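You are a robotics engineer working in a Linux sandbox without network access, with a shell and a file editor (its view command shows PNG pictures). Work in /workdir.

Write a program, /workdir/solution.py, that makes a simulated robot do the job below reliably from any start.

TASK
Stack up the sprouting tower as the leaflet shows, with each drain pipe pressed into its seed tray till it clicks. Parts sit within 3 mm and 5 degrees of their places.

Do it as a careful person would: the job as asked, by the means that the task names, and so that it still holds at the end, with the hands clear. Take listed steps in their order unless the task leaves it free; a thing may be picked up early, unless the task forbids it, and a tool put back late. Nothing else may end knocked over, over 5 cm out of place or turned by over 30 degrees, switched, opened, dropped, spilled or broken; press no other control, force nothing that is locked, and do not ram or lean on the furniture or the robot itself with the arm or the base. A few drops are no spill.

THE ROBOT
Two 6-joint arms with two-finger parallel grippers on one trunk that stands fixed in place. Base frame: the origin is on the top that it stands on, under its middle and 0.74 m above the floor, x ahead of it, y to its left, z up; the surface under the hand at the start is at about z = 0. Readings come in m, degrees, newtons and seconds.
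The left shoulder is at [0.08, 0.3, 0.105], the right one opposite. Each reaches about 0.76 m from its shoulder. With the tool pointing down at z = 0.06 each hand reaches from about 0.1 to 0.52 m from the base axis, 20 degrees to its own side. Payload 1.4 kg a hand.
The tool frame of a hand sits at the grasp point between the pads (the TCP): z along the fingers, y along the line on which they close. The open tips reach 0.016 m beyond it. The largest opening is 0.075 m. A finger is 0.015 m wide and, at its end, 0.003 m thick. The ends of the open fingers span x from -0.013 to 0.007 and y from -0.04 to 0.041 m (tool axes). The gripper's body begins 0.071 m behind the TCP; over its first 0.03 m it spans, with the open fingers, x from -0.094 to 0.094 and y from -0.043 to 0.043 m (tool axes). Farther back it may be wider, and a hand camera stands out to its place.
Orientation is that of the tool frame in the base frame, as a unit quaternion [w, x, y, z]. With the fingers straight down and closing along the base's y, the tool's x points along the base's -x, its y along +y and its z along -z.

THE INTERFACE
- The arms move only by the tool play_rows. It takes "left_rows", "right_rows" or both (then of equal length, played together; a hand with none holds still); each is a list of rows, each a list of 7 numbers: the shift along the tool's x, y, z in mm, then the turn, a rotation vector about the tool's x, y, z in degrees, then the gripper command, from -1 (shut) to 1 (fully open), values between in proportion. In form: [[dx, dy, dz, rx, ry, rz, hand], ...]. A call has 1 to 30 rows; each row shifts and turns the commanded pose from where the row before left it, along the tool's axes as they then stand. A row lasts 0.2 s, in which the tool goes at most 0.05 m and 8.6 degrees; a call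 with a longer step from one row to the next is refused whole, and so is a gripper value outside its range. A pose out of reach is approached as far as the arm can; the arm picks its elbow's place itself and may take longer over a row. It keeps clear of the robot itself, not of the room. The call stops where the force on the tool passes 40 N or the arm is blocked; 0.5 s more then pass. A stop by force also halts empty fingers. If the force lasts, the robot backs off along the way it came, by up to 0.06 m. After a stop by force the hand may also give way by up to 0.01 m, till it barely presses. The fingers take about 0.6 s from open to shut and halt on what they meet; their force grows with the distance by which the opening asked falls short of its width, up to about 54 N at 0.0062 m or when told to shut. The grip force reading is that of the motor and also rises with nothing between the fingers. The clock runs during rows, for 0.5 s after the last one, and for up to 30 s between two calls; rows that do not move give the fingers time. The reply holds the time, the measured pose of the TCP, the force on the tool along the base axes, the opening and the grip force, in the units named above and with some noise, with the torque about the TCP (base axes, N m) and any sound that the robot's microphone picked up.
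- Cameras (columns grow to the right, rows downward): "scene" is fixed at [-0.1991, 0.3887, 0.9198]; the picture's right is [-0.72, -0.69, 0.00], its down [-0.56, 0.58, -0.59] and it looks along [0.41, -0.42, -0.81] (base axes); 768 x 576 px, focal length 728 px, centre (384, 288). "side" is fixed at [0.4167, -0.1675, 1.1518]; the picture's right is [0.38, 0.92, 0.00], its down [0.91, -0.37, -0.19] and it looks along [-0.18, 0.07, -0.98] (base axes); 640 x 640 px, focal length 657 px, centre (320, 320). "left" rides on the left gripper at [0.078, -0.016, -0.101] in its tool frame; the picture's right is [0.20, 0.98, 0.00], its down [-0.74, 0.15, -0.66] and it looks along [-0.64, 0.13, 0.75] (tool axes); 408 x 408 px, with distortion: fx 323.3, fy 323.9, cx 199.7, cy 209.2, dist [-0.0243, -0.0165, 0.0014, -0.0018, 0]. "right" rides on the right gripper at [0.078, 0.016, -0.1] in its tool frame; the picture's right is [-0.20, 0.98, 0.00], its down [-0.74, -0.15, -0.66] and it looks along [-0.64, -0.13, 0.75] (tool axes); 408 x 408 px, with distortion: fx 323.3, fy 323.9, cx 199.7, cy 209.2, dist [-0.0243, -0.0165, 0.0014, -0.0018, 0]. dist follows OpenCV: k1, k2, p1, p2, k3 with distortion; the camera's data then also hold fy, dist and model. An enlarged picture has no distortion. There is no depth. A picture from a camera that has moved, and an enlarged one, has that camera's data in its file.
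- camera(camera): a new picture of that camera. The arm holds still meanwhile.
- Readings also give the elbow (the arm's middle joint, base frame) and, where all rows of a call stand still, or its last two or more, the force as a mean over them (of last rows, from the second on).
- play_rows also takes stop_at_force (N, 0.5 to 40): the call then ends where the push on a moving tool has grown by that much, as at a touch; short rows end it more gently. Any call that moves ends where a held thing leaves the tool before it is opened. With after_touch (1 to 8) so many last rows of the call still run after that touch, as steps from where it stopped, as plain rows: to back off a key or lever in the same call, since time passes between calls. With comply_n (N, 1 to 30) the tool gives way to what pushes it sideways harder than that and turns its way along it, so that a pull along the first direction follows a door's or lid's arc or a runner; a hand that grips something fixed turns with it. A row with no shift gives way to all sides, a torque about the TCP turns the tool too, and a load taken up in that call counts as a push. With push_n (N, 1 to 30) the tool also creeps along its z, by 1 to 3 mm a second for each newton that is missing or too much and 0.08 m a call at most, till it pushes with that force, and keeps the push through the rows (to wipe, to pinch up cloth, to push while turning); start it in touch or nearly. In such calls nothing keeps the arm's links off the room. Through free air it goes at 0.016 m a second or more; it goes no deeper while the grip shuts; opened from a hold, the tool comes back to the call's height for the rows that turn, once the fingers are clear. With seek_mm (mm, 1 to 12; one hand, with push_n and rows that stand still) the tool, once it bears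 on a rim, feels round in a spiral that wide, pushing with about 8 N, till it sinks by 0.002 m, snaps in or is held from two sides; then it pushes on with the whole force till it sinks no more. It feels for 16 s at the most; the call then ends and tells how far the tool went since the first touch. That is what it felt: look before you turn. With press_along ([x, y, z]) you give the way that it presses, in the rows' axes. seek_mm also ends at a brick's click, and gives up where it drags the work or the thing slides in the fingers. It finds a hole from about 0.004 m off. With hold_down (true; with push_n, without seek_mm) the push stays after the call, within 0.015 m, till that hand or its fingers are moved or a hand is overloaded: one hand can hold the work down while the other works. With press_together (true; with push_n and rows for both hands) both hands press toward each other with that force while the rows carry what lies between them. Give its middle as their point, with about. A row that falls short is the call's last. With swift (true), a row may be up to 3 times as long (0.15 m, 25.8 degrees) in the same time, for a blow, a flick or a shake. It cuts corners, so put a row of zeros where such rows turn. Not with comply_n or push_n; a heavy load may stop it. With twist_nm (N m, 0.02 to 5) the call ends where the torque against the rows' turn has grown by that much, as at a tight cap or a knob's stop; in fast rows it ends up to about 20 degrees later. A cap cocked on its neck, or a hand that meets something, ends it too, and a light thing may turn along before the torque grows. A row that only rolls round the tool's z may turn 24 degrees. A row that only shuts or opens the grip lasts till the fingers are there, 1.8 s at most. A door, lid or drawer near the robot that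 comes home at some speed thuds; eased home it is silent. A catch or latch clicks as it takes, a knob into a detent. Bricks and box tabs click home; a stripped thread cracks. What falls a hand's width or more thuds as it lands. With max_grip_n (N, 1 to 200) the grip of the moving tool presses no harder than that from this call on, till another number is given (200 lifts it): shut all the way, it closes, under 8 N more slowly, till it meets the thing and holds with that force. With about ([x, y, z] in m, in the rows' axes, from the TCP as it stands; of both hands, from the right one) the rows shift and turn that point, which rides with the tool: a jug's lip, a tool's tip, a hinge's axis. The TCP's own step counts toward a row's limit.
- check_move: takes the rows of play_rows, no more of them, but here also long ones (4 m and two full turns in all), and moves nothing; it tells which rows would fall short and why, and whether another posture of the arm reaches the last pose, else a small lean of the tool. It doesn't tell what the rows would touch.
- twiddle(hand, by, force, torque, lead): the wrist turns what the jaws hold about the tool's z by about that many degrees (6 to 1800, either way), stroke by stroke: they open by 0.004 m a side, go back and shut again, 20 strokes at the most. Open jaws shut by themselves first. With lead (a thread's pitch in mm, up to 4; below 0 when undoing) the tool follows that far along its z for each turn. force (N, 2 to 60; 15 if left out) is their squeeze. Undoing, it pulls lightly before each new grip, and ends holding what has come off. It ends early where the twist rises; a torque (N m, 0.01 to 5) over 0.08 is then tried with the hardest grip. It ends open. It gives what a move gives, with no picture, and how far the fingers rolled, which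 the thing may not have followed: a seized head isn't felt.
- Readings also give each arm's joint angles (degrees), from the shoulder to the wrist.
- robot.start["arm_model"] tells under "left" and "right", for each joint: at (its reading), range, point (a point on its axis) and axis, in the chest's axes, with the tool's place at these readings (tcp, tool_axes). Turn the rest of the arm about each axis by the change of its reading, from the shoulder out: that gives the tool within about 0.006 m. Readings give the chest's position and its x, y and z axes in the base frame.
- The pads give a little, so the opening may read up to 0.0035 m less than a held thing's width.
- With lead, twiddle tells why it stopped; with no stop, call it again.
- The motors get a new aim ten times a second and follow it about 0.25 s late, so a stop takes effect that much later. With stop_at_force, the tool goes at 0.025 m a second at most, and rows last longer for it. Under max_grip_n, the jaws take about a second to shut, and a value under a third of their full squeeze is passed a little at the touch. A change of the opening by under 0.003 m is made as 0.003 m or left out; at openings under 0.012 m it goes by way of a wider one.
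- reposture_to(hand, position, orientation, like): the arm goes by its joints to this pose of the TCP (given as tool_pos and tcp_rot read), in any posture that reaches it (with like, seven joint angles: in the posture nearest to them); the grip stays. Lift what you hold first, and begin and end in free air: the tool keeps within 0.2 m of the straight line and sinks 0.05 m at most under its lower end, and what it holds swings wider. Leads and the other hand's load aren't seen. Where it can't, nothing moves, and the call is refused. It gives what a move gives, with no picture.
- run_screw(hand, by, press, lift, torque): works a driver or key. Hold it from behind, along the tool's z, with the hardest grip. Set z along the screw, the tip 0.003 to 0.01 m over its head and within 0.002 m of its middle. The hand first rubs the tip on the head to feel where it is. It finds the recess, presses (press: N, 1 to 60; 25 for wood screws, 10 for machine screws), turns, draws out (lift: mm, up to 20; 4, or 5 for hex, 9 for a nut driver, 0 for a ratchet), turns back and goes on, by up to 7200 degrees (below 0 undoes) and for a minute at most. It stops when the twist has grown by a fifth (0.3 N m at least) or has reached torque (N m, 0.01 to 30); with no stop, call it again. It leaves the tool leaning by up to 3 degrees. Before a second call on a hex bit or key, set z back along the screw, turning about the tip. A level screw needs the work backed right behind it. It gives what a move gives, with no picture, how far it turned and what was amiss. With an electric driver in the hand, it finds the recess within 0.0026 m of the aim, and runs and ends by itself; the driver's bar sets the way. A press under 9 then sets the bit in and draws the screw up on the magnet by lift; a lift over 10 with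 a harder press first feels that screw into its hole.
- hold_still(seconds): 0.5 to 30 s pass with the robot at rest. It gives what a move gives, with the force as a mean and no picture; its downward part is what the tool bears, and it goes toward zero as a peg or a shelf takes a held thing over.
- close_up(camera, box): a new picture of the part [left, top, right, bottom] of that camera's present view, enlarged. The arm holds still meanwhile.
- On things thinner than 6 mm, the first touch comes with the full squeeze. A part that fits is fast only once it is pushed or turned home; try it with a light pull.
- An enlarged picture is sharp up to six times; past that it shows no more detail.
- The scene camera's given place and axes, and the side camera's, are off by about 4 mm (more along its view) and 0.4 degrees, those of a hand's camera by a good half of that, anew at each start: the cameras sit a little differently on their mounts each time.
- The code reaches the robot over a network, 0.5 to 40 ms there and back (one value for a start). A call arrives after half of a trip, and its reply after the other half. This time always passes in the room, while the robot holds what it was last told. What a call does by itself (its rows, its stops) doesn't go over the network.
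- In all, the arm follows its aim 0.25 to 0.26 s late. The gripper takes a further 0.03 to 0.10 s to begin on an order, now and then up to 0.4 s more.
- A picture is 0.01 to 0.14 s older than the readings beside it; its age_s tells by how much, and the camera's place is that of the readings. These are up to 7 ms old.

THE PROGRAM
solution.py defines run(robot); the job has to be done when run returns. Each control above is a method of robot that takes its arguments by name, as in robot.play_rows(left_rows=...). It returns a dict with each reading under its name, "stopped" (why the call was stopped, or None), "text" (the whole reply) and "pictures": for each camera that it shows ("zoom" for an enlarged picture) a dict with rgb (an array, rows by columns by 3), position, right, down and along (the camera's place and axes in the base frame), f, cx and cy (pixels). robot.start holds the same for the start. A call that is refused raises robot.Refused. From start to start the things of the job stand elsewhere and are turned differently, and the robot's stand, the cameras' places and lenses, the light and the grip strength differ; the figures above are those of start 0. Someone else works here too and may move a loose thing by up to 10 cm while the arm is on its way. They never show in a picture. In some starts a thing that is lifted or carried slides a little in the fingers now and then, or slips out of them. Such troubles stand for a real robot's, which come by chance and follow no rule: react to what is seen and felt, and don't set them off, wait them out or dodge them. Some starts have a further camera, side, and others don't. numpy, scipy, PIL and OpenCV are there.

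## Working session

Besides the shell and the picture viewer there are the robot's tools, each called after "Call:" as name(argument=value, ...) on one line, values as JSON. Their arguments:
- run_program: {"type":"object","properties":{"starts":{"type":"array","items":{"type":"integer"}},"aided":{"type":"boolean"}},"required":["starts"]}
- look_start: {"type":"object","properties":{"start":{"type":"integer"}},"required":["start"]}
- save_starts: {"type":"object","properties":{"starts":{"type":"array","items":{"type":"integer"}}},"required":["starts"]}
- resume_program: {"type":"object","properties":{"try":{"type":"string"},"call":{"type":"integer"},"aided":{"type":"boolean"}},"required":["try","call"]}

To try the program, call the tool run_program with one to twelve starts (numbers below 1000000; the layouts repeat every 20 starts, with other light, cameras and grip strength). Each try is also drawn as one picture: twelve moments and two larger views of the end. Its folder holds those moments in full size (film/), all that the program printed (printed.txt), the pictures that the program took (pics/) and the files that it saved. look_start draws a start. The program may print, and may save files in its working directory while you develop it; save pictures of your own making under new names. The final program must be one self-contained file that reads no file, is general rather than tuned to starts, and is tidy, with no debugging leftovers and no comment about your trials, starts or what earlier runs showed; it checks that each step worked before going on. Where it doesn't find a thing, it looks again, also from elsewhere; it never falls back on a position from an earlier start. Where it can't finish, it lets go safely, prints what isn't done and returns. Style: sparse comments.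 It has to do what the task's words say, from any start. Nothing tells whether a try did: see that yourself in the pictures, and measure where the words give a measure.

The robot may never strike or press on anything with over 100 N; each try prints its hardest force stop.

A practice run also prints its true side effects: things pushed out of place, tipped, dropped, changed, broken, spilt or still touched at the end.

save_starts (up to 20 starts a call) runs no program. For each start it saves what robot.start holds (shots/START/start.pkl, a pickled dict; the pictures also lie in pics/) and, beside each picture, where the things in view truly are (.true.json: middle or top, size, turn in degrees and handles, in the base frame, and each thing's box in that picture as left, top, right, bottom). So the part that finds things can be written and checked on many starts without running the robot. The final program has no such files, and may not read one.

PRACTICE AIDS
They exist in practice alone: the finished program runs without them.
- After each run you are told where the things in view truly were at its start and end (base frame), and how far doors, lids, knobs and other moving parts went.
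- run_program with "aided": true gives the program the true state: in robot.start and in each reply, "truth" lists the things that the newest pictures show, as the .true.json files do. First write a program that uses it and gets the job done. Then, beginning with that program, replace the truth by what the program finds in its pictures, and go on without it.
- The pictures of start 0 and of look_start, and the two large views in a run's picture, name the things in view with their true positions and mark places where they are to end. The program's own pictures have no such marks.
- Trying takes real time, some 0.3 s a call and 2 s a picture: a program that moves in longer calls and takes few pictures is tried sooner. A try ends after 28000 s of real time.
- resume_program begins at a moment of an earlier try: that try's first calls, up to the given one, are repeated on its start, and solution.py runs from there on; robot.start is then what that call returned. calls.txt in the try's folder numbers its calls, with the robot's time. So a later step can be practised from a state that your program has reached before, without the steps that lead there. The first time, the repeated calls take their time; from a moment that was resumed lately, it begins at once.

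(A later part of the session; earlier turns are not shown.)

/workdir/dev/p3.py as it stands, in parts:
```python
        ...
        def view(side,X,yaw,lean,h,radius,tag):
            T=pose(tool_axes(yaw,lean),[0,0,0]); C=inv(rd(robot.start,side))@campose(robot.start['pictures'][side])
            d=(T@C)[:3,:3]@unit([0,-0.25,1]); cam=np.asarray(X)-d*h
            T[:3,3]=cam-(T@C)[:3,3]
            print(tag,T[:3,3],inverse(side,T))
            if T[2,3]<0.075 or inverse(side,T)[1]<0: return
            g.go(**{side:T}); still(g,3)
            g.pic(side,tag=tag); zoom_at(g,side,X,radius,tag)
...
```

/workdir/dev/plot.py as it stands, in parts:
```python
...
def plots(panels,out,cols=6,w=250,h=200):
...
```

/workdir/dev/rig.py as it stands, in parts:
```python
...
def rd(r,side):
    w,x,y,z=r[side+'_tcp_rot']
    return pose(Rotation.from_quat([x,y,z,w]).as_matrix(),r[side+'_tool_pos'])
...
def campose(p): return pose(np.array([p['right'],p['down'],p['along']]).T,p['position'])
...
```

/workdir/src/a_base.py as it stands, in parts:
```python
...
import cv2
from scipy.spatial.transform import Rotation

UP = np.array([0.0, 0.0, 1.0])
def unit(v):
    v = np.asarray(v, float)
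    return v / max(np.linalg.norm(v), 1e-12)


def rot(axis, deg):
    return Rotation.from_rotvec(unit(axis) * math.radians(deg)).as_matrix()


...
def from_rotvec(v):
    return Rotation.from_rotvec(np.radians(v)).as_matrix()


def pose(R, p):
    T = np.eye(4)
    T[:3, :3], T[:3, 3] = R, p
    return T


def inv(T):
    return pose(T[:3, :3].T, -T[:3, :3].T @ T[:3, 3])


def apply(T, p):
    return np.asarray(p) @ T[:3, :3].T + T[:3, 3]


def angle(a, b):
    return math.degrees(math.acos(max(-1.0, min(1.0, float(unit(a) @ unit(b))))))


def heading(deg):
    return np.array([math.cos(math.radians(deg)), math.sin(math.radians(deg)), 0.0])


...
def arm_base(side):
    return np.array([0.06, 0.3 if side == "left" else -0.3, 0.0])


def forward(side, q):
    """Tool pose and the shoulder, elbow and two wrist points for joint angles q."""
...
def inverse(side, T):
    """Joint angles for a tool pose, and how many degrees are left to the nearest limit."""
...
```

View /tmp/a.png

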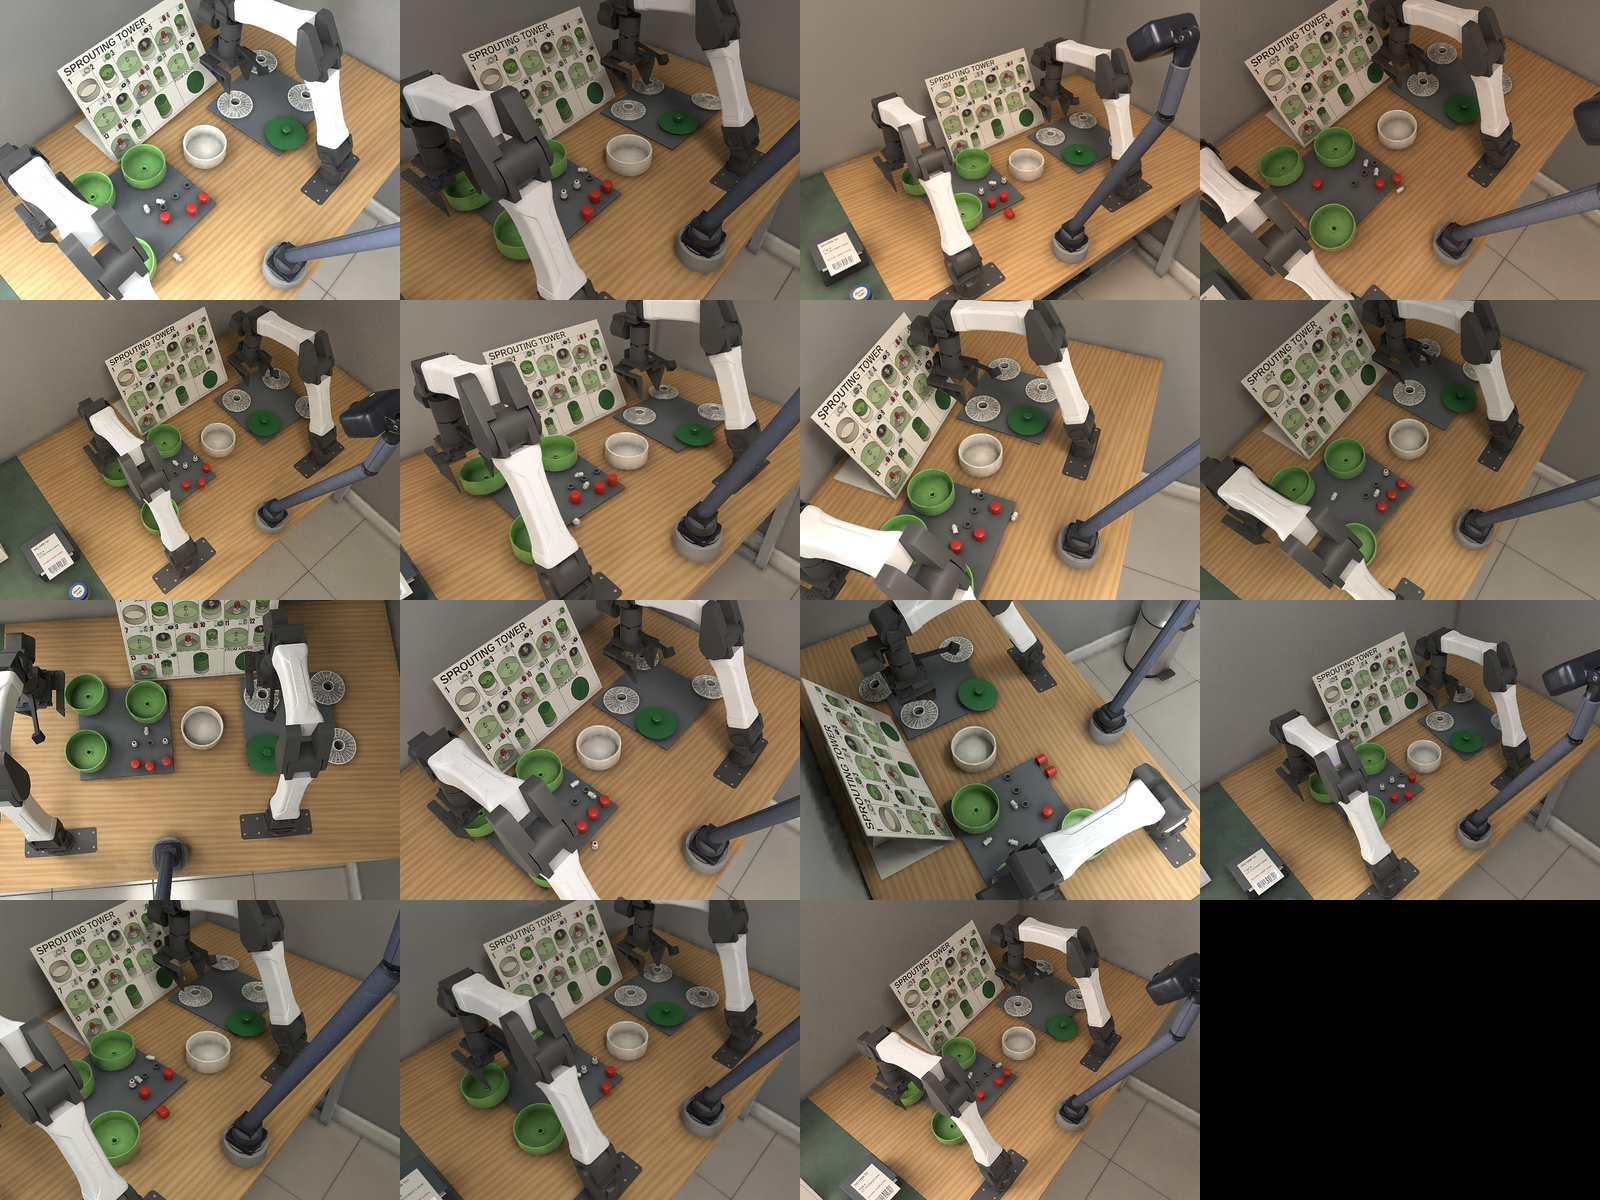

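```bash
cd /workdir; cat > src/b_shapes.py <<'E'


# ---------------------------------------------------------------- shapes

class Shape:
    """A solid of revolution; the outline runs anticlockwise in (radius, height), in mm.

    A third number marks a corner that shows as a line on the surface, and gives its weight.
    """

    def __init__(self, name, colour, outline):
        self.name, self.colour = name, colour
        self.a = np.array([v[:2] for v in outline], float) * 1e-3
        self.b = np.roll(self.a, -1, 0)
        self.crease = np.array([v[2] if len(v) > 2 else 0.0 for v in outline])
        d = self.b - self.a
        self.normal = np.c_[d[:, 1], -d[:, 0]] / np.linalg.norm(d, axis=1)[:, None]
        self.radius, self.low, self.high = self.a[:, 0].max(), self.a[:, 1].min(), self.a[:, 1].max()
        self.middle = np.array([0, 0, (self.low + self.high) / 2])
        self.extent = math.hypot(self.radius, (self.high - self.low) / 2)
        self.flat = np.abs(d[:, 1]) < 1e-9
        self.side = ~self.flat & (self.a[:, 0] + self.b[:, 0] > 0)

    def first_hit(self, eye, points):
        """Where the rays from eye meet the solid, as a fraction of the way to the points."""
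        D = points - eye
        dz = np.where(np.abs(D[:, 2]) < 1e-9, 1e-9, D[:, 2])[:, None]
        a, b = self.a[self.flat], self.b[self.flat]
        t = (a[:, 1] - eye[2]) / dz
        r = np.hypot(eye[0] + t * D[:, :1], eye[1] + t * D[:, 1:2])
        ok = (t > 0) & (r >= np.minimum(a[:, 0], b[:, 0])) & (r <= np.maximum(a[:, 0], b[:, 0]))
        best = np.where(ok, t, np.inf).min(1)
        a, b = self.a[self.side], self.b[self.side]
        k = (b[:, 0] - a[:, 0]) / (b[:, 1] - a[:, 1])
        r0, dr = a[:, 0] + k * (eye[2] - a[:, 1]), k * dz
        qa = (D[:, :2] ** 2).sum(1)[:, None] - dr ** 2
        qa = np.where(np.abs(qa) < 1e-14, 1e-14, qa)
        qb = (D[:, :2] @ eye[:2])[:, None] - r0 * dr
        disc = qb ** 2 - qa * (eye[:2] @ eye[:2] - r0 ** 2)
        root = np.sqrt(np.maximum(disc, 0))
        for t in ((-qb - root) / qa, (-qb + root) / qa):
            z = eye[2] + t * dz
            ok = (disc > 0) & (t > 0) & (z >= np.minimum(a[:, 1], b[:, 1])) & (z <= np.maximum(a[:, 1], b[:, 1]))
            best = np.minimum(best, np.where(ok, t, np.inf).min(1))
        return best

    def contours(self, eye, step):
        """Edges seen from eye: points, tangents, outward normals, weights, and which lie on the outline."""
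        parts = []
        for i, (r, z) in enumerate(self.a):
            n0, n1 = self.normal[i - 1], self.normal[i]
            convex = n0[0] * n1[1] - n0[1] * n1[0] > 0
            if r < 1e-4 or not (convex or self.crease[i]):
                continue
            n = max(12, int(2 * np.pi * r / step))
            phi = (np.arange(n) + 0.5) * 2 * np.pi / n
            c, s, zero = np.cos(phi), np.sin(phi), np.zeros(n)
            dr, dz = eye[0] * c + eye[1] * s - r, eye[2] - z
            f0, f1 = n0[0] * dr + n0[1] * dz > 0, n1[0] * dr + n1[1] * dz > 0
            w = np.where(f0 & f1, self.crease[i], ((f0 ^ f1) & convex) * 1.0)
            m = n0 + n1
            parts.append(np.c_[r * c, r * s, zero + z, -s, c, zero, m[0] * c, m[0] * s, zero + m[1], w, f0 ^ f1])
        rho, toward = math.hypot(eye[0], eye[1]), math.atan2(eye[1], eye[0])
        for a, b, (nr, nz) in zip(self.a, self.b, self.normal):
            n = int(round(np.linalg.norm(b - a) / step))
            if nr < 0.3 or n == 0 or abs(a[0] * nr - nz * (eye[2] - a[1])) >= nr * rho:
                continue
            half = math.acos((a[0] * nr - nz * (eye[2] - a[1])) / (nr * rho))
            rz = a + ((np.arange(n) + 0.5) / n)[:, None] * (b - a)
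            for phi in (toward - half, toward + half):
                c, s = math.cos(phi), math.sin(phi)
                rest = [-nz * c, -nz * s, nr, nr * c, nr * s, nz, 1.0, 1.0]
                parts.append(np.c_[rz[:, 0] * c, rz[:, 0] * s, rz[:, 1], np.tile(rest, (n, 1))])
        E = np.vstack(parts)
        E = E[E[:, 9] > 0]
        ray = E[:, :3] - eye
        out = np.cross(ray, E[:, 3:6])
        out *= (np.sign((out * E[:, 6:9]).sum(1)) / np.maximum(np.linalg.norm(out, axis=1), 1e-12))[:, None]
        hit = self.first_hit(eye, E[:, :3] + out * 6e-5)
        seen = hit > 1 - 6e-4 / np.linalg.norm(ray, axis=1)
        return E[seen, :3], E[seen, 3:6], out[seen], E[seen, 9], np.isinf(hit[seen]) & (E[seen, 10] > 0)


class Body:
    """A shape at a pose; the turn about its own axis has no meaning."""

    def __init__(self, shape, T):
        self.shape, self.T = shape, T

    @property
    def origin(self):
        return self.T[:3, 3]

    @property
    def axis(self):
        return self.T[:3, 2]

    @property
    def middle(self):
        return apply(self.T, self.shape.middle)

    def at(self, height):
        return self.origin + self.axis * height

    def moved(self, T):
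        return Body(self.shape, T @ self.T)

    def first_hit(self, eye, points):
        back = inv(self.T)
        return self.shape.first_hit(apply(back, eye), apply(back, points))


def turn_onto(a, b):
    axis = np.cross(a, b)
    return rot(axis if np.linalg.norm(axis) > 1e-9 else np.cross(a, [0.6, 0.8, 0.01]), angle(a, b))


def body_at(shape, point, axis=UP, height=0.0):
    """A body whose axis passes through point, at that height above its origin."""
    return Body(shape, pose(turn_onto(UP, axis), np.asarray(point) - unit(axis) * height))


class Convex:
    def __init__(self, points):
        self.points = np.asarray(points, float)
        self.planes = np.unique(ConvexHull(self.points).equations.round(6), axis=0)

    def first_hit(self, eye, points, margin):
        slope = (points - eye) @ self.planes[:, :3].T
        slope = np.where(np.abs(slope) < 1e-12, 1e-12, slope)
        t = -(self.planes[:, :3] @ eye + self.planes[:, 3] - margin) / slope
        enter, leave = np.where(slope < 0, t, 0).max(1), np.where(slope > 0, t, np.inf).min(1)
        return np.where(enter < leave, enter, np.inf)

    def distance(self, points):
        return (points @ self.planes[:, :3].T + self.planes[:, 3]).max(-1)


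def box(x, y, z):
    return Convex([(a, b, c) for a in x for b in y for c in z])


# A finger in sections: z, its extent in x, and its inner and outer face in y (mm).
FINGER = [(16, -5, 7, 0, 2), (-10, -30, 7, 0, 7), (-33, -50, 7, 0.5, 17), (-46, -76, 7, 1, 25), (-62, -94, 7, 1, 26)]
FINGER_PIECES = [Convex([(x * 1e-3, y * 1e-3, s[0] * 1e-3) for s in pair for x in s[1:3] for y in s[3:5]])
                 for pair in zip(FINGER, FINGER[1:])]
PALM = box((-0.096, 0.008), (-0.066, 0.066), (-0.09, -0.06))
MOTORS = box((-0.08, -0.008), (-0.036, 0.036), (-0.21, -0.09))
CAMERA_MOUNT = box((0.0, 0.1), (-0.03, 0.03), (-0.125, -0.103))


class Hand:
    """A gripper as something that hides things from a camera."""

    def __init__(self, T, opening, margin=0.0015, own=True):
        self.back, self.opening, self.margin, self.own = inv(T), opening, margin, own

    def first_hit(self, eye, points):
        eye, points = apply(self.back, eye), apply(self.back, points)
        hits = [c.first_hit(eye, points, self.margin) for c in ([PALM] if self.own else [PALM, MOTORS, CAMERA_MOUNT])]
        for s in (1, -1):
            shift = np.array([0, self.opening / 2, 0])
            hits += [c.first_hit(eye * [1, s, 1] - shift, points * [1, s, 1] - shift, self.margin) for c in FINGER_PIECES]
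        return np.min(hits, 0)


BASIN = Shape("basin", "white", [(0, 0), (59, 0), (60, 1), (60, 45.5), (59.5, 46, 0.3), (57, 46, 0.5), (55.5, 44.5, 0.3),
                                 (55.5, 3), (0, 3)])
TRAY = Shape("tray", "green", [(5, 0), (54, 0), (54.5, 0.5), (54.5, 4), (58, 4), (58, 47.5), (57.5, 48, 0.3), (56, 48, 0.3), (55, 47),
                               (55, 6), (9, 6), (9, 10, 0.4), (5, 10, 0.6)])
PIPE = Shape("pipe", "white", [(0, 0), (3.4, 0, 0.4), (4.8, 1.4, 0.4), (4.8, 7, 0.2), (8, 7, 0.5), (8, 9, 0.5), (6, 9, 0.2), (6, 22.4),
                               (5.4, 23), (4, 23, 0.7), (4, 12), (0, 12)])
MESH = Shape("mesh", "white", [(14.5, 0), (53.5, 0), (53.5, 3, 0.2), (17, 3), (17, 18, 0.3), (14.5, 18, 0.6)])
BELL = Shape("bell", "red", [(0, 25), (11, 25), (11, 0, 0.6), (13, 0, 0.3), (13, 25.5, 0.3), (11.5, 27, 0.3), (0, 27)])
LID = Shape("lid", "dark green", [(0, 0), (54, 0), (54.5, 0.5), (54.5, 4), (58, 4), (58, 7, 0.2), (11, 7, 0.2), (11, 30.5, 0.3), (9.5, 32, 0.3), (0, 32)])
E
cat > src/c_fit.py <<'E'


# ---------------------------------------------------------------- fitting shapes to pictures

def ramp(x, low, high):
    return np.clip((x - low) / (high - low), 0.0, 1.0)


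def colour_match(rgb, colour):
    r, g, b = rgb[..., 0], rgb[..., 1], rgb[..., 2]
    top = np.maximum(np.maximum(r, g), b) + 6.0
    if colour == "red":
        return ramp((r - np.maximum(g, b)) / top, 0.33, 0.5)
    if colour == "white":
        return ramp((top - 6.0 - np.minimum(np.minimum(r, g), b)) / top, 0.38, 0.26)
    return ramp((g - np.maximum(r, b)) / top, 0.06, 0.16)


class View:
    """A picture without distortion, from a camera at T."""

    def __init__(self, picture, T, hiders=()):
        self.rgb = np.ascontiguousarray(picture["rgb"], np.float32)
        self.T, self.eye, self.hiders = T, T[:3, 3], list(hiders)
        self.f, self.centre = float(picture["f"]), np.array([picture["cx"], picture["cy"]], float)
        self.size = np.array(self.rgb.shape[1::-1], float)

    def project(self, points):
        c = (np.asarray(points) - self.eye) @ self.T[:3, :3]
        return self.centre + self.f * c[..., :2] / np.maximum(c[..., 2:], 1e-3)

    def depth(self, points):
        return (np.asarray(points) - self.eye) @ self.T[:3, 2]

    def ray(self, uv):
        xy = (np.asarray(uv, float) - self.centre) / self.f
        return np.concatenate([xy, np.ones_like(xy[..., :1])], -1) @ self.T[:3, :3].T

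    def on_level(self, uv, z):
        d = self.ray(uv)
        return self.eye + d * (z - self.eye[2]) / np.minimum(d[..., 2:], -1e-3)

    def inside(self, uv, border=0.0):
        return np.all((uv > border) & (uv < self.size - border), -1)

    def sample(self, uv, image=None):
        uv = np.asarray(uv, np.float32) - 0.5
        return cv2.remap(self.rgb if image is None else image, uv[..., 0], uv[..., 1], cv2.INTER_LINEAR,
                         borderMode=cv2.BORDER_REPLICATE)


class Edges:
    """A body's visible edges in some views, and the picture edges that lie across each of them."""

    def __init__(self, body, views, others, reach, count):
        rows = [self.gather(body, v, others, reach, count) for v in views]
        rows = [r for r in rows if r is not None]
        self.n = 0
        if rows:
            self.uv, self.normal, self.J, self.weight, self.outer, self.at, self.strength = map(np.concatenate, zip(*rows))
            self.n = len(self.uv)

    @staticmethod
    def gather(body, view, others, reach, count):
        shape, R = body.shape, body.T[:3, :3]
        depth = view.depth(body.middle)
        if depth < 0.02:
            return None
        span = min(shape.extent, 0.6 * view.size.max() * depth / view.f)
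        step = max(span * 16 / count, 2.5 * depth / view.f)
        P, _, out, weight, outer = shape.contours(apply(inv(body.T), view.eye), step)
        P, out = apply(body.T, P), out @ R.T
        uv = view.project(P)
        keep = view.inside(uv, 4) & (view.depth(P) > 0.02)
        for other in list(others) + view.hiders:
            if keep.any():
                hit = other.first_hit(view.eye, P[keep] + out[keep] * 2e-4)
                if isinstance(other, Body) and other.shape.colour[-5:] == shape.colour[-5:]:
                    outer[keep] &= np.isinf(hit)
                keep[keep] = hit > 0.997
        if keep.sum() < 3:
            return None
        P, out, uv, weight, outer = P[keep], out[keep], uv[keep], weight[keep], outer[keep]
        normal = out @ view.T[:3, :2]
        size = np.linalg.norm(normal, axis=1)[:, None]
        normal /= size
        move = out * view.f / (view.depth(P)[:, None] * size)
        J = np.c_[move, np.cross(P - body.middle, move) @ R[:, :2]]

        offsets = np.arange(-reach - 4, reach + 5)
        line = uv[:, None] + normal[:, None] * offsets[None, :, None]
        along = normal[:, None, ::-1] * [1.3, -1.3]
        strip = (view.sample(line) + view.sample(line + along) + view.sample(line - along)) / 3
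        ahead, behind = 0.6 * strip[:, 4:-2] + 0.4 * strip[:, 5:-1], 0.6 * strip[:, 2:-4] + 0.4 * strip[:, 1:-5]
        rise = np.linalg.norm(ahead - behind, axis=2)
        level = (ahead + behind).mean(2) / 2 + 40.0
        left, mid, right = rise[:, :-2], rise[:, 1:-1], rise[:, 2:]
        peak = (mid > left) & (mid >= right) & view.inside(line[:, 4:-4], 2)
        at = offsets[4:-4] + np.clip(0.5 * (left - right) / np.minimum(left - 2 * mid + right, -1e-6), -0.5, 0.5)
        contrast = (mid / level[:, 1:-1]) ** 2
        strength = peak * contrast / (contrast + 0.09 ** 2)
        inner, beyond = (strip[:, 1:-7] + strip[:, 2:-6]) / 2, (strip[:, 7:-1] + strip[:, 8:]) / 2
        own, there = colour_match(inner, shape.colour), colour_match(beyond, shape.colour)
        if shape.colour == "white":
            there = there * ramp(beyond.mean(2) / (inner.mean(2) + 1), 0.7, 0.95)
        strength *= (0.15 + 0.85 * own) * np.where(outer[:, None], 1 - 0.6 * there, 0.3 + 0.7 * colour_match(beyond, shape.colour))
        best = np.argsort(-strength, 1)[:, :min(10, 2 + reach // 3)]
        return uv, normal, J, weight, outer, np.take_along_axis(at, best, 1), np.take_along_axis(strength, best, 1)

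    def search(self, root, offset, reach, rng):
        """The shifts that fit best, by annealed sampling; root is a square root of the prior's covariance."""
        grid = np.arange(-reach - 1, reach + 1.1, 0.5)
        A = self.J @ root
        spread, V = np.linalg.eigh(A.T @ A / self.n)
        spread = np.sqrt(np.maximum(spread, 1e-12))
        centre = np.linalg.solve(root, -offset)
        seeds, blur = np.zeros((1, 5)), reach / 2.2
        while blur > 0.7:
            tries = np.repeat(seeds, 1200 // len(seeds), 0)
            tries = np.vstack([seeds, tries + (rng.standard_normal(tries.shape) * np.minimum(1.0, 0.8 * blur / spread)) @ V.T])
            blur /= 1.7
            table = (self.strength[:, :, None] * np.exp(-0.5 * ((grid - self.at[:, :, None]) / max(blur, 0.8)) ** 2)).max(1)
            table = (table * self.weight[:, None]).astype(np.float32)
            index = np.clip(((tries @ A.T - grid[0]) * 2 + 0.5).astype(np.int32), 0, len(grid) - 1)
            score = table.ravel()[index + np.arange(self.n) * len(grid)].sum(1) / self.weight.sum()
            score -= 0.004 * ((tries - centre) ** 2).sum(1)
            seeds = tries[np.argsort(-score)[:24]]
        chosen = [seeds[0]]
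        for s in seeds:
            if len(chosen) < 4 and all(np.abs(A @ (s - c)).mean() > 1.0 for c in chosen):
                chosen.append(s)
        return [root @ s for s in chosen]

    def polish(self, x, information, offset):
        for blur in (1.6, 1.2, 1.0, 0.8, 0.8, 0.8):
            gap = self.at - (self.J @ x)[:, None]
            like = self.strength * np.exp(-0.5 * (gap / blur) ** 2)
            k = like.argmax(1)[:, None]
            gap, like = np.take_along_axis(gap, k, 1)[:, 0], np.take_along_axis(like, k, 1)[:, 0]
            w = like * self.weight / 1.5 ** 2
            H = self.J.T @ (self.J * w[:, None]) + information
            x = x + np.linalg.solve(H, self.J.T @ (w * gap) - information @ (x + offset))
        self.like = like
        return (like * self.weight).sum() / self.weight.sum(), x, H


def nudged(body, x):
    R = Rotation.from_rotvec(body.T[:3, :2] @ x[3:]).as_matrix() @ body.T[:3, :3]
    return Body(body.shape, pose(R, body.middle + x[:3] - R @ body.shape.middle))


def fit(guess, views, shift, tilt, others=(), count=260):
    """Lay a body on the pictures, starting from a guess that is off by about shift (m) and tilt (degrees).

    The result carries score (the share of its edges that were found), seen (their number) and doubt (m).
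    """
    rng = np.random.default_rng(0)
    shift = np.asarray(shift, float)
    prior = np.diag([0, 0, 0, 1.0, 1.0]) * math.radians(tilt) ** 2
    prior[:3, :3] = shift @ shift.T if shift.ndim == 2 else np.eye(3) * shift ** 2
    information, root = np.linalg.inv(prior), np.linalg.cholesky(prior)
    scale = max(v.f / max(v.depth(guess.middle), 0.05) for v in views)
    error = math.sqrt(np.linalg.eigvalsh(prior[:3, :3])[-1]) + 0.6 * guess.shape.extent * math.radians(tilt)
    reach = int(np.clip(2.2 * error * scale, 5, 60))
    body, offset = Body(guess.shape, guess.T), np.zeros(5)
    body.score, body.seen, body.doubt = 0.0, 0, 1.0
    for reach in (reach, max(5, reach // 3), 4, 3):
        edges = Edges(body, views, others, reach, count)
        if edges.n < 12:
            body.score = 0.0
            break
        starts = edges.search(root, offset, reach, rng) if reach > 4 else [np.zeros(5)]
        results = [edges.polish(x, information, offset) for x in starts]
        score, x, H = max(results, key=lambda r: r[0] - 0.004 * (r[1] + offset) @ information @ (r[1] + offset))
        body, offset = nudged(body, x), offset + x
        body.score, body.seen, body.edges = score, edges.n, edges
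        body.covariance = np.linalg.inv(H)
        body.doubt = math.sqrt(np.linalg.eigvalsh(body.covariance[:3, :3])[-1])
    return body
E
sed -i 's/^from scipy.spatial.transform import Rotation/from scipy.spatial import ConvexHull\nfrom scipy.spatial.transform import Rotation/' src/a_base.py
cat > dev/draw.py <<'E'
def draw(view,bodies,scale=2,im=None):
    if im is None: im=cv2.resize(view.rgb[:,:,::-1].astype(np.uint8),None,fx=scale,fy=scale,interpolation=cv2.INTER_CUBIC)
    for n,b in enumerate(bodies):
        e=Edges(b,[view],[o for o in bodies if o is not b],3,420)
        if not e.n: continue
        like=(e.strength*np.exp(-0.5*(e.at/0.8)**2)).max(1)
        for u,l,w in zip(e.uv,like,e.weight):
            cv2.circle(im,(int(u[0]*scale*16-8),int(u[1]*scale*16-8)),14,(255,0,255) if l<0.3 else (255,255,0) if w>=1 else (255,60,0),-1,cv2.LINE_AA,4)
        cv2.putText(im,f"{b.shape.name} {getattr(b,'score',0):.2f}",(4,14+14*n),0,0.45,(0,255,255),1)
    return im
def grid(ims,cols,out):
    h=max(i.shape[0] for i in ims);w=max(i.shape[1] for i in ims)
    M=np.zeros((h*((len(ims)+cols-1)//cols),w*cols,3),np.uint8)
    for j,i in enumerate(ims): M[j//cols*h:j//cols*h+i.shape[0],j%cols*w:j%cols*w+i.shape[1]]=i
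    cv2.imwrite(out,M)
E
cat > dev/t5.py <<'E'
for f in ('src/a_base.py','src/b_shapes.py','src/c_fit.py','dev/rig.py','dev/draw.py'): exec(open(f).read())
L=[e for e in pickle.load(open('runs/005_start0/log.pkl','rb')) if 'pic' in e]
ims=[]
ax=lambda yaw:rot(UP,yaw)@rot([0,1,0],98)@UP
for i,side,shape,c,a in ((12,'left',PIPE,[0.356,0.153,0.015],None),(14,'left',PIPE,[0.356,0.153,0.015],None),(18,'left',BELL,[0.214,0.073,0.0215],UP),(20,'left',TRAY,[0.387,0.043,0.032],UP),(22,'right',MESH,[0.387,-0.303,0.017],UP),(24,'right',LID,[0.243,-0.303,0.024],UP),(26,'right',BASIN,[0.261,-0.133,0.023],UP)):
    e=L[i];v=View(e['pic'],campose(e['pic']),[Hand(rd(e['r'],side),0.075,0.004)])
    t=time.time()
    b=max([fit(body_at(shape,c,a,shape.middle[2]),[v],0.005,3 if a is UP else 8) for a in ([a] if a is UP else [ax(y) for y in (-44,46,136,-134)])],key=lambda b:b.score)
    print(shape.name,(b.middle-c)*1e3,b.axis,round(b.score,2),b.seen,round(b.doubt*1e3,2),round(time.time()-t,2))
    ims.append(draw(v,[b],1.5))
grid(ims[1:],3,'/tmp/a.png')
E
python3 dev/t5.py
```

```text
pipe [ 1.652  0.013 -1.276] [-0.227 -0.962 -0.154] 0.78 204 0.57 0.29
pipe [ 0.413 -1.452 -0.947] [-0.222 -0.96  -0.173] 0.76 202 0.52 0.22
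bell [ 3.244 -0.285 -3.606] [-0.054  0.088  0.995] 0.52 208 0.44 0.06
tray [ 2.503  2.025 -1.261] [0.017 0.    1.   ] 0.53 325 0.28 0.06
mesh [0.909 0.132 0.117] [ 0.012 -0.017  1.   ] 0.67 204 0.33 0.04
lid [2.084 2.602 1.548] [ 0.016 -0.004  1.   ] 0.54 189 0.38 0.04
basin [-0.514  5.925 -2.092] [ 0.017 -0.014  1.   ] 0.51 328 0.32 0.06
```

View /tmp/a.png

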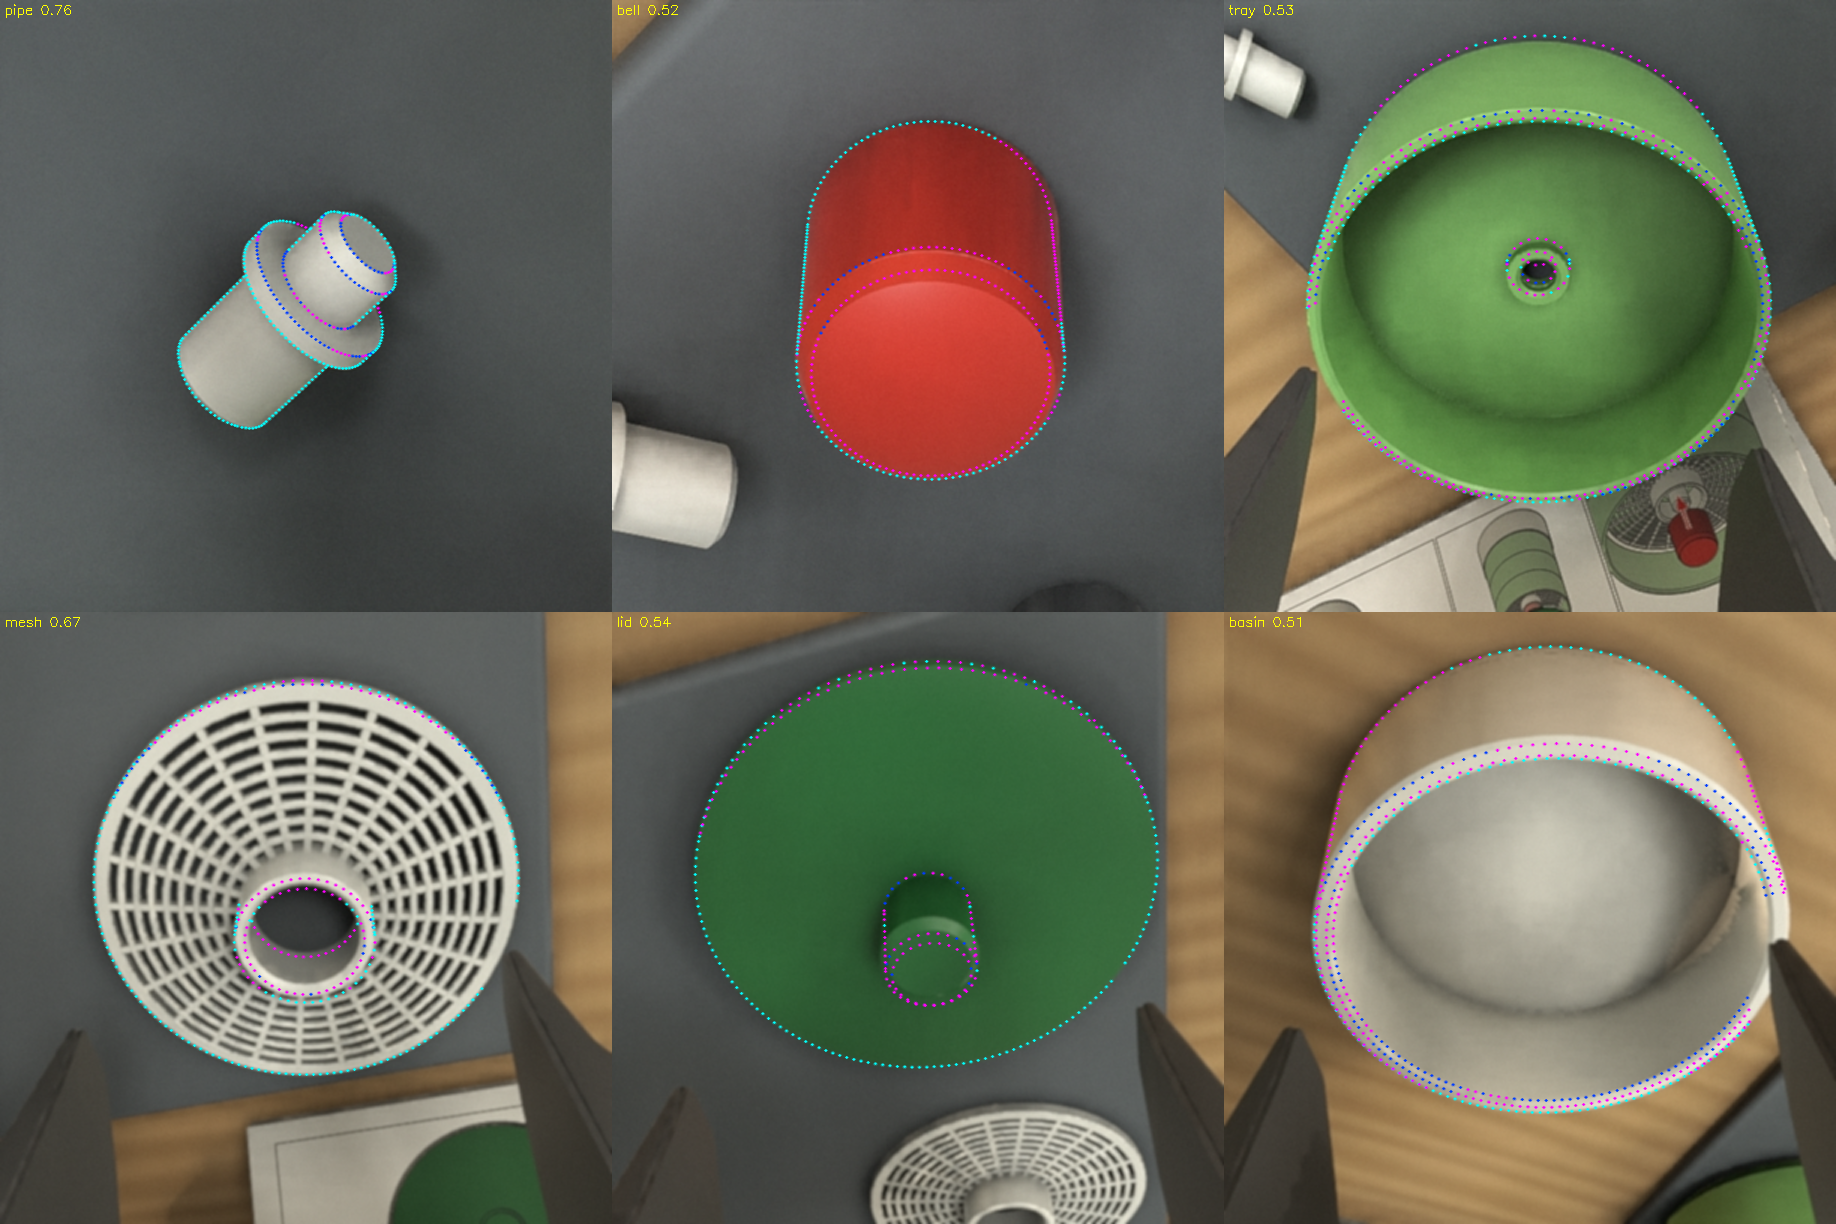

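```bash
cd /workdir; cat >> src/a_base.py <<'E'


def jacobian(side, q, point):
    """Shift of a point that rides with the tool (m) and turn of the tool (degrees), per degree of each joint."""
    T, (shoulder, elbow, wrist, hand) = forward(side, q)
    across = heading(q[0] + 90)
    swing = rot(across, q[1] + q[2] + q[3] - 180) @ heading(q[0])
    axes = np.array([UP, across, across, across, swing, -T[:3, 2]])
    levers = point - np.array([arm_base(side), shoulder, elbow, wrist, hand, hand])
    return np.vstack([np.cross(axes, levers).T * math.pi / 180, axes.T])
E
cat > dev/t6.py <<'E'
for f in ('src/a_base.py','dev/rig.py','dev/plot.py'): exec(open(f).read())
def fused(r,k):
    T=rd(r,k);q=inverse(k,T)[0];a=np.array(r[k+'_joint angles']);s=-1 if k=='left' else 1
    j=np.array([s*a[0],a[1],a[3],a[4],-s*(a[5]-90),-s*a[6]])
    J=jacobian(k,q,T[:3,3]);el=forward(k,q)[1][1];Je=jacobian(k,q,el)[:3].copy();Je[:,2:]=0
    A=np.vstack([J[:3]/5e-5,J[3:]/0.04,Je/5e-5,np.eye(6)/0.035]);b=np.r_[np.zeros(6),(r[k+'_elbow']-el)/5e-5,(j-q)/0.035]
    x=np.linalg.lstsq(A,b,rcond=None)[0]
    return q+x,np.abs(A@x-b).max()
P=[]
for st in (0,7):
  L=pickle.load(open(f'runs/004_start{st}/log.pkl','rb'))
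  for k in ('left','right'):
    qc=np.array([inverse(k,e['cmd'][k])[0] for e in L]);F=[fused(e['r'],k) for e in L];qm=np.array([f[0] for f in F]);tag=np.array([e['tag'] for e in L])
    print('res',np.median([f[1] for f in F]))
    tau=np.array([jacobian(k,q,rd(e['r'],k)[:3,3]).T@np.r_[np.array(e['r'][k+'_ft_force'])*180/np.pi,e['r'][k+'_torque']] for q,e in zip(qm,L)])
    i=np.where((tag=='tri')|(tag=='rnd'))[0]
    print([np.round(np.polyfit(np.radians(qc-qm)[i,j],tau[i,j],1),2) for j in range(6)])
    if k=='right':
        t=np.where(tag=='tri')[0][:33]
        for j in range(6): P.append((f'{st} {k} j{j+1}',[(qc[t,j]-qc[t[0],j],qm[t,j]-qc[t[0],j])],(-3,3,-3,3)))
        for j in range(6): P.append((f'tau j{j+1}',[((qc-qm)[i,j],tau[i,j],0)]))
plots(P,'/tmp/a.png',6,240,200)
E
python3 dev/t6.py
```

```text
res 5.449662064916641
[array([-35.1 ,  -0.01]), array([24.28,  0.1 ]), array([-101.61,   -0.19]), array([42.67,  0.03]), array([-9.99, -0.01]), array([-4., -0.])]
res 6.21864849901584
[array([-40.29,   0.01]), array([24.77,  0.14]), array([-98.41,  -0.2 ]), array([34.13,  0.  ]), array([-11.93,  -0.03]), array([-3.26, -0.  ])]
res 5.677196143929935
[array([-42.38,  -0.02]), array([22.33,  0.14]), array([-103.4 ,   -0.21]), array([43.89,  0.05]), array([-14.12,   0.01]), array([-3.53,  0.  ])]
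res 5.368146612629674
[array([-45.98,   0.02]), array([27.12,  0.17]), array([-93.26,  -0.04]), array([35.59,  0.05]), array([-14.31,  -0.01]), array([-2.98, -0.  ])]
```

View /tmp/a.png

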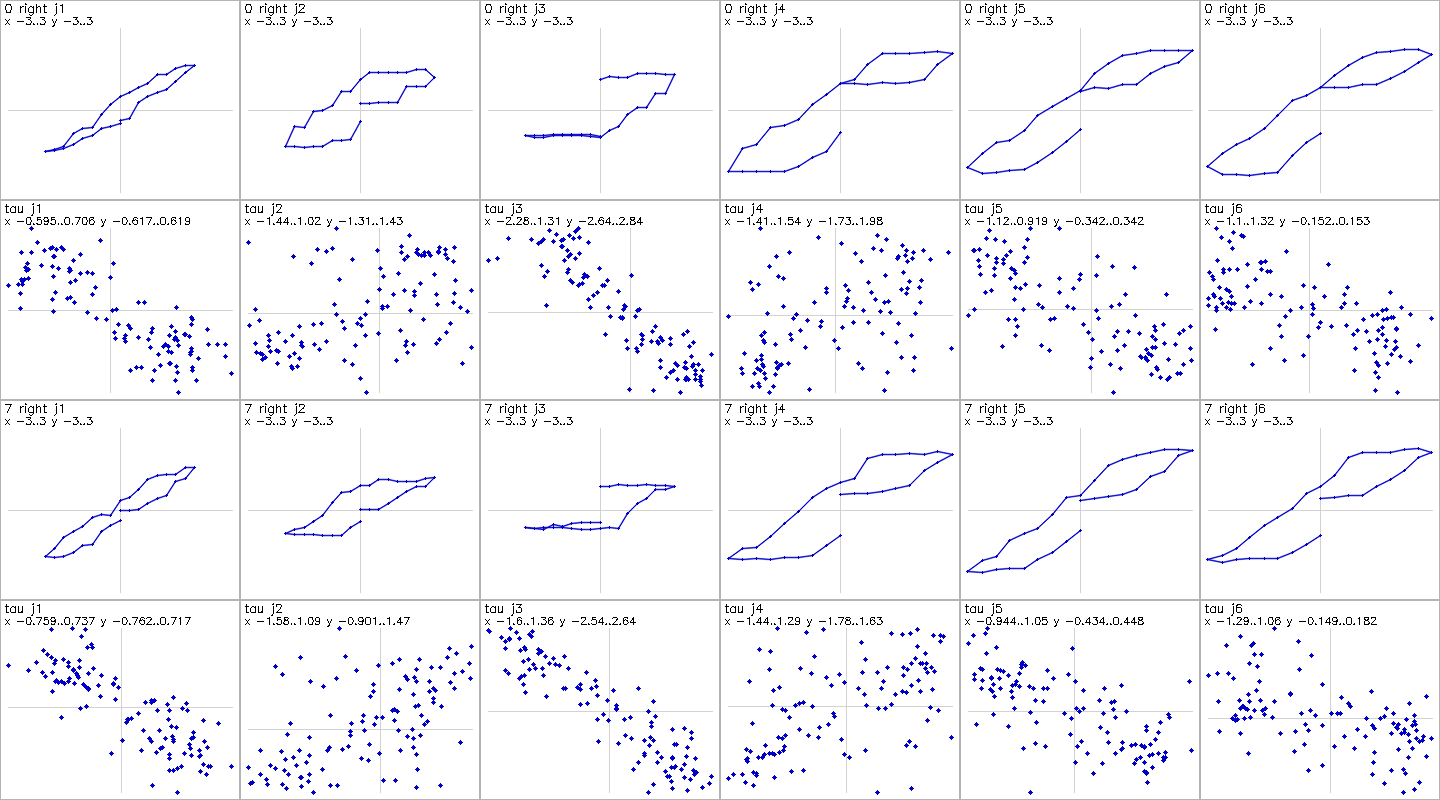

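```bash
cd /workdir; cat > dev/t7.py <<'E'
for f in ('src/a_base.py','dev/rig.py'): exec(open(f).read())
from scipy.optimize import least_squares
def jq(r,k):
    a=np.array(r[k+'_joint angles']);s=-1 if k=='left' else 1
    return np.array([s*a[0],a[1],a[3],a[4],-s*(a[5]-90),-s*a[6]])
D=[];dif=[]
for st in (0,7):
  L=pickle.load(open(f'runs/004_start{st}/log.pkl','rb'))
  for k in ('left','right'):
    for e in L:
        if e['tag'] not in('tri','rnd'): continue
        T=rd(e['r'],k);q=jq(e['r'],k);dif.append(q-inverse(k,T)[0])
        J=jacobian(k,q,T[:3,3]);J[:3]*=180/np.pi
        D.append((J,np.radians(inverse(k,e['cmd'][k])[0]-q),np.r_[e['r'][k+'_ft_force'],e['r'][k+'_torque']]))
print(np.mean(dif,0),np.std(dif,0))
W=np.array([d[2] for d in D]);sig=np.array([.6,.6,.6,.025,.025,.025])
def model(p):
    K=p[:6];out=[]
    for J,d,w in D:
        Jw=J*np.array([1,1,1,p[6],p[6],p[6]])[:,None]
        x=-np.linalg.solve(Jw@Jw.T+p[7]**2*np.eye(6),Jw@(K*d));x[3:]*=p[6]
        out.append(x)
    return np.array(out)
r=least_squares(lambda p:((model(p)-W)/sig).ravel(),[80,80,80,10,10,10,0.3,0.05]);print(r.x,(model(r.x)-W).std(0),W.std(0))
E
python3 dev/t7.py
```

```text
[-0.001  0.001  0.008 -0.007  0.002  0.003] [0.046 0.056 0.07  0.069 0.067 0.059]
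[ 41.182  48.224 213.3    24.774  45.051  35.735  -0.102   0.261] [1.59  1.03  1.236 0.032 0.047 0.029] [3.31  1.877 2.845 0.051 0.071 0.076]
```

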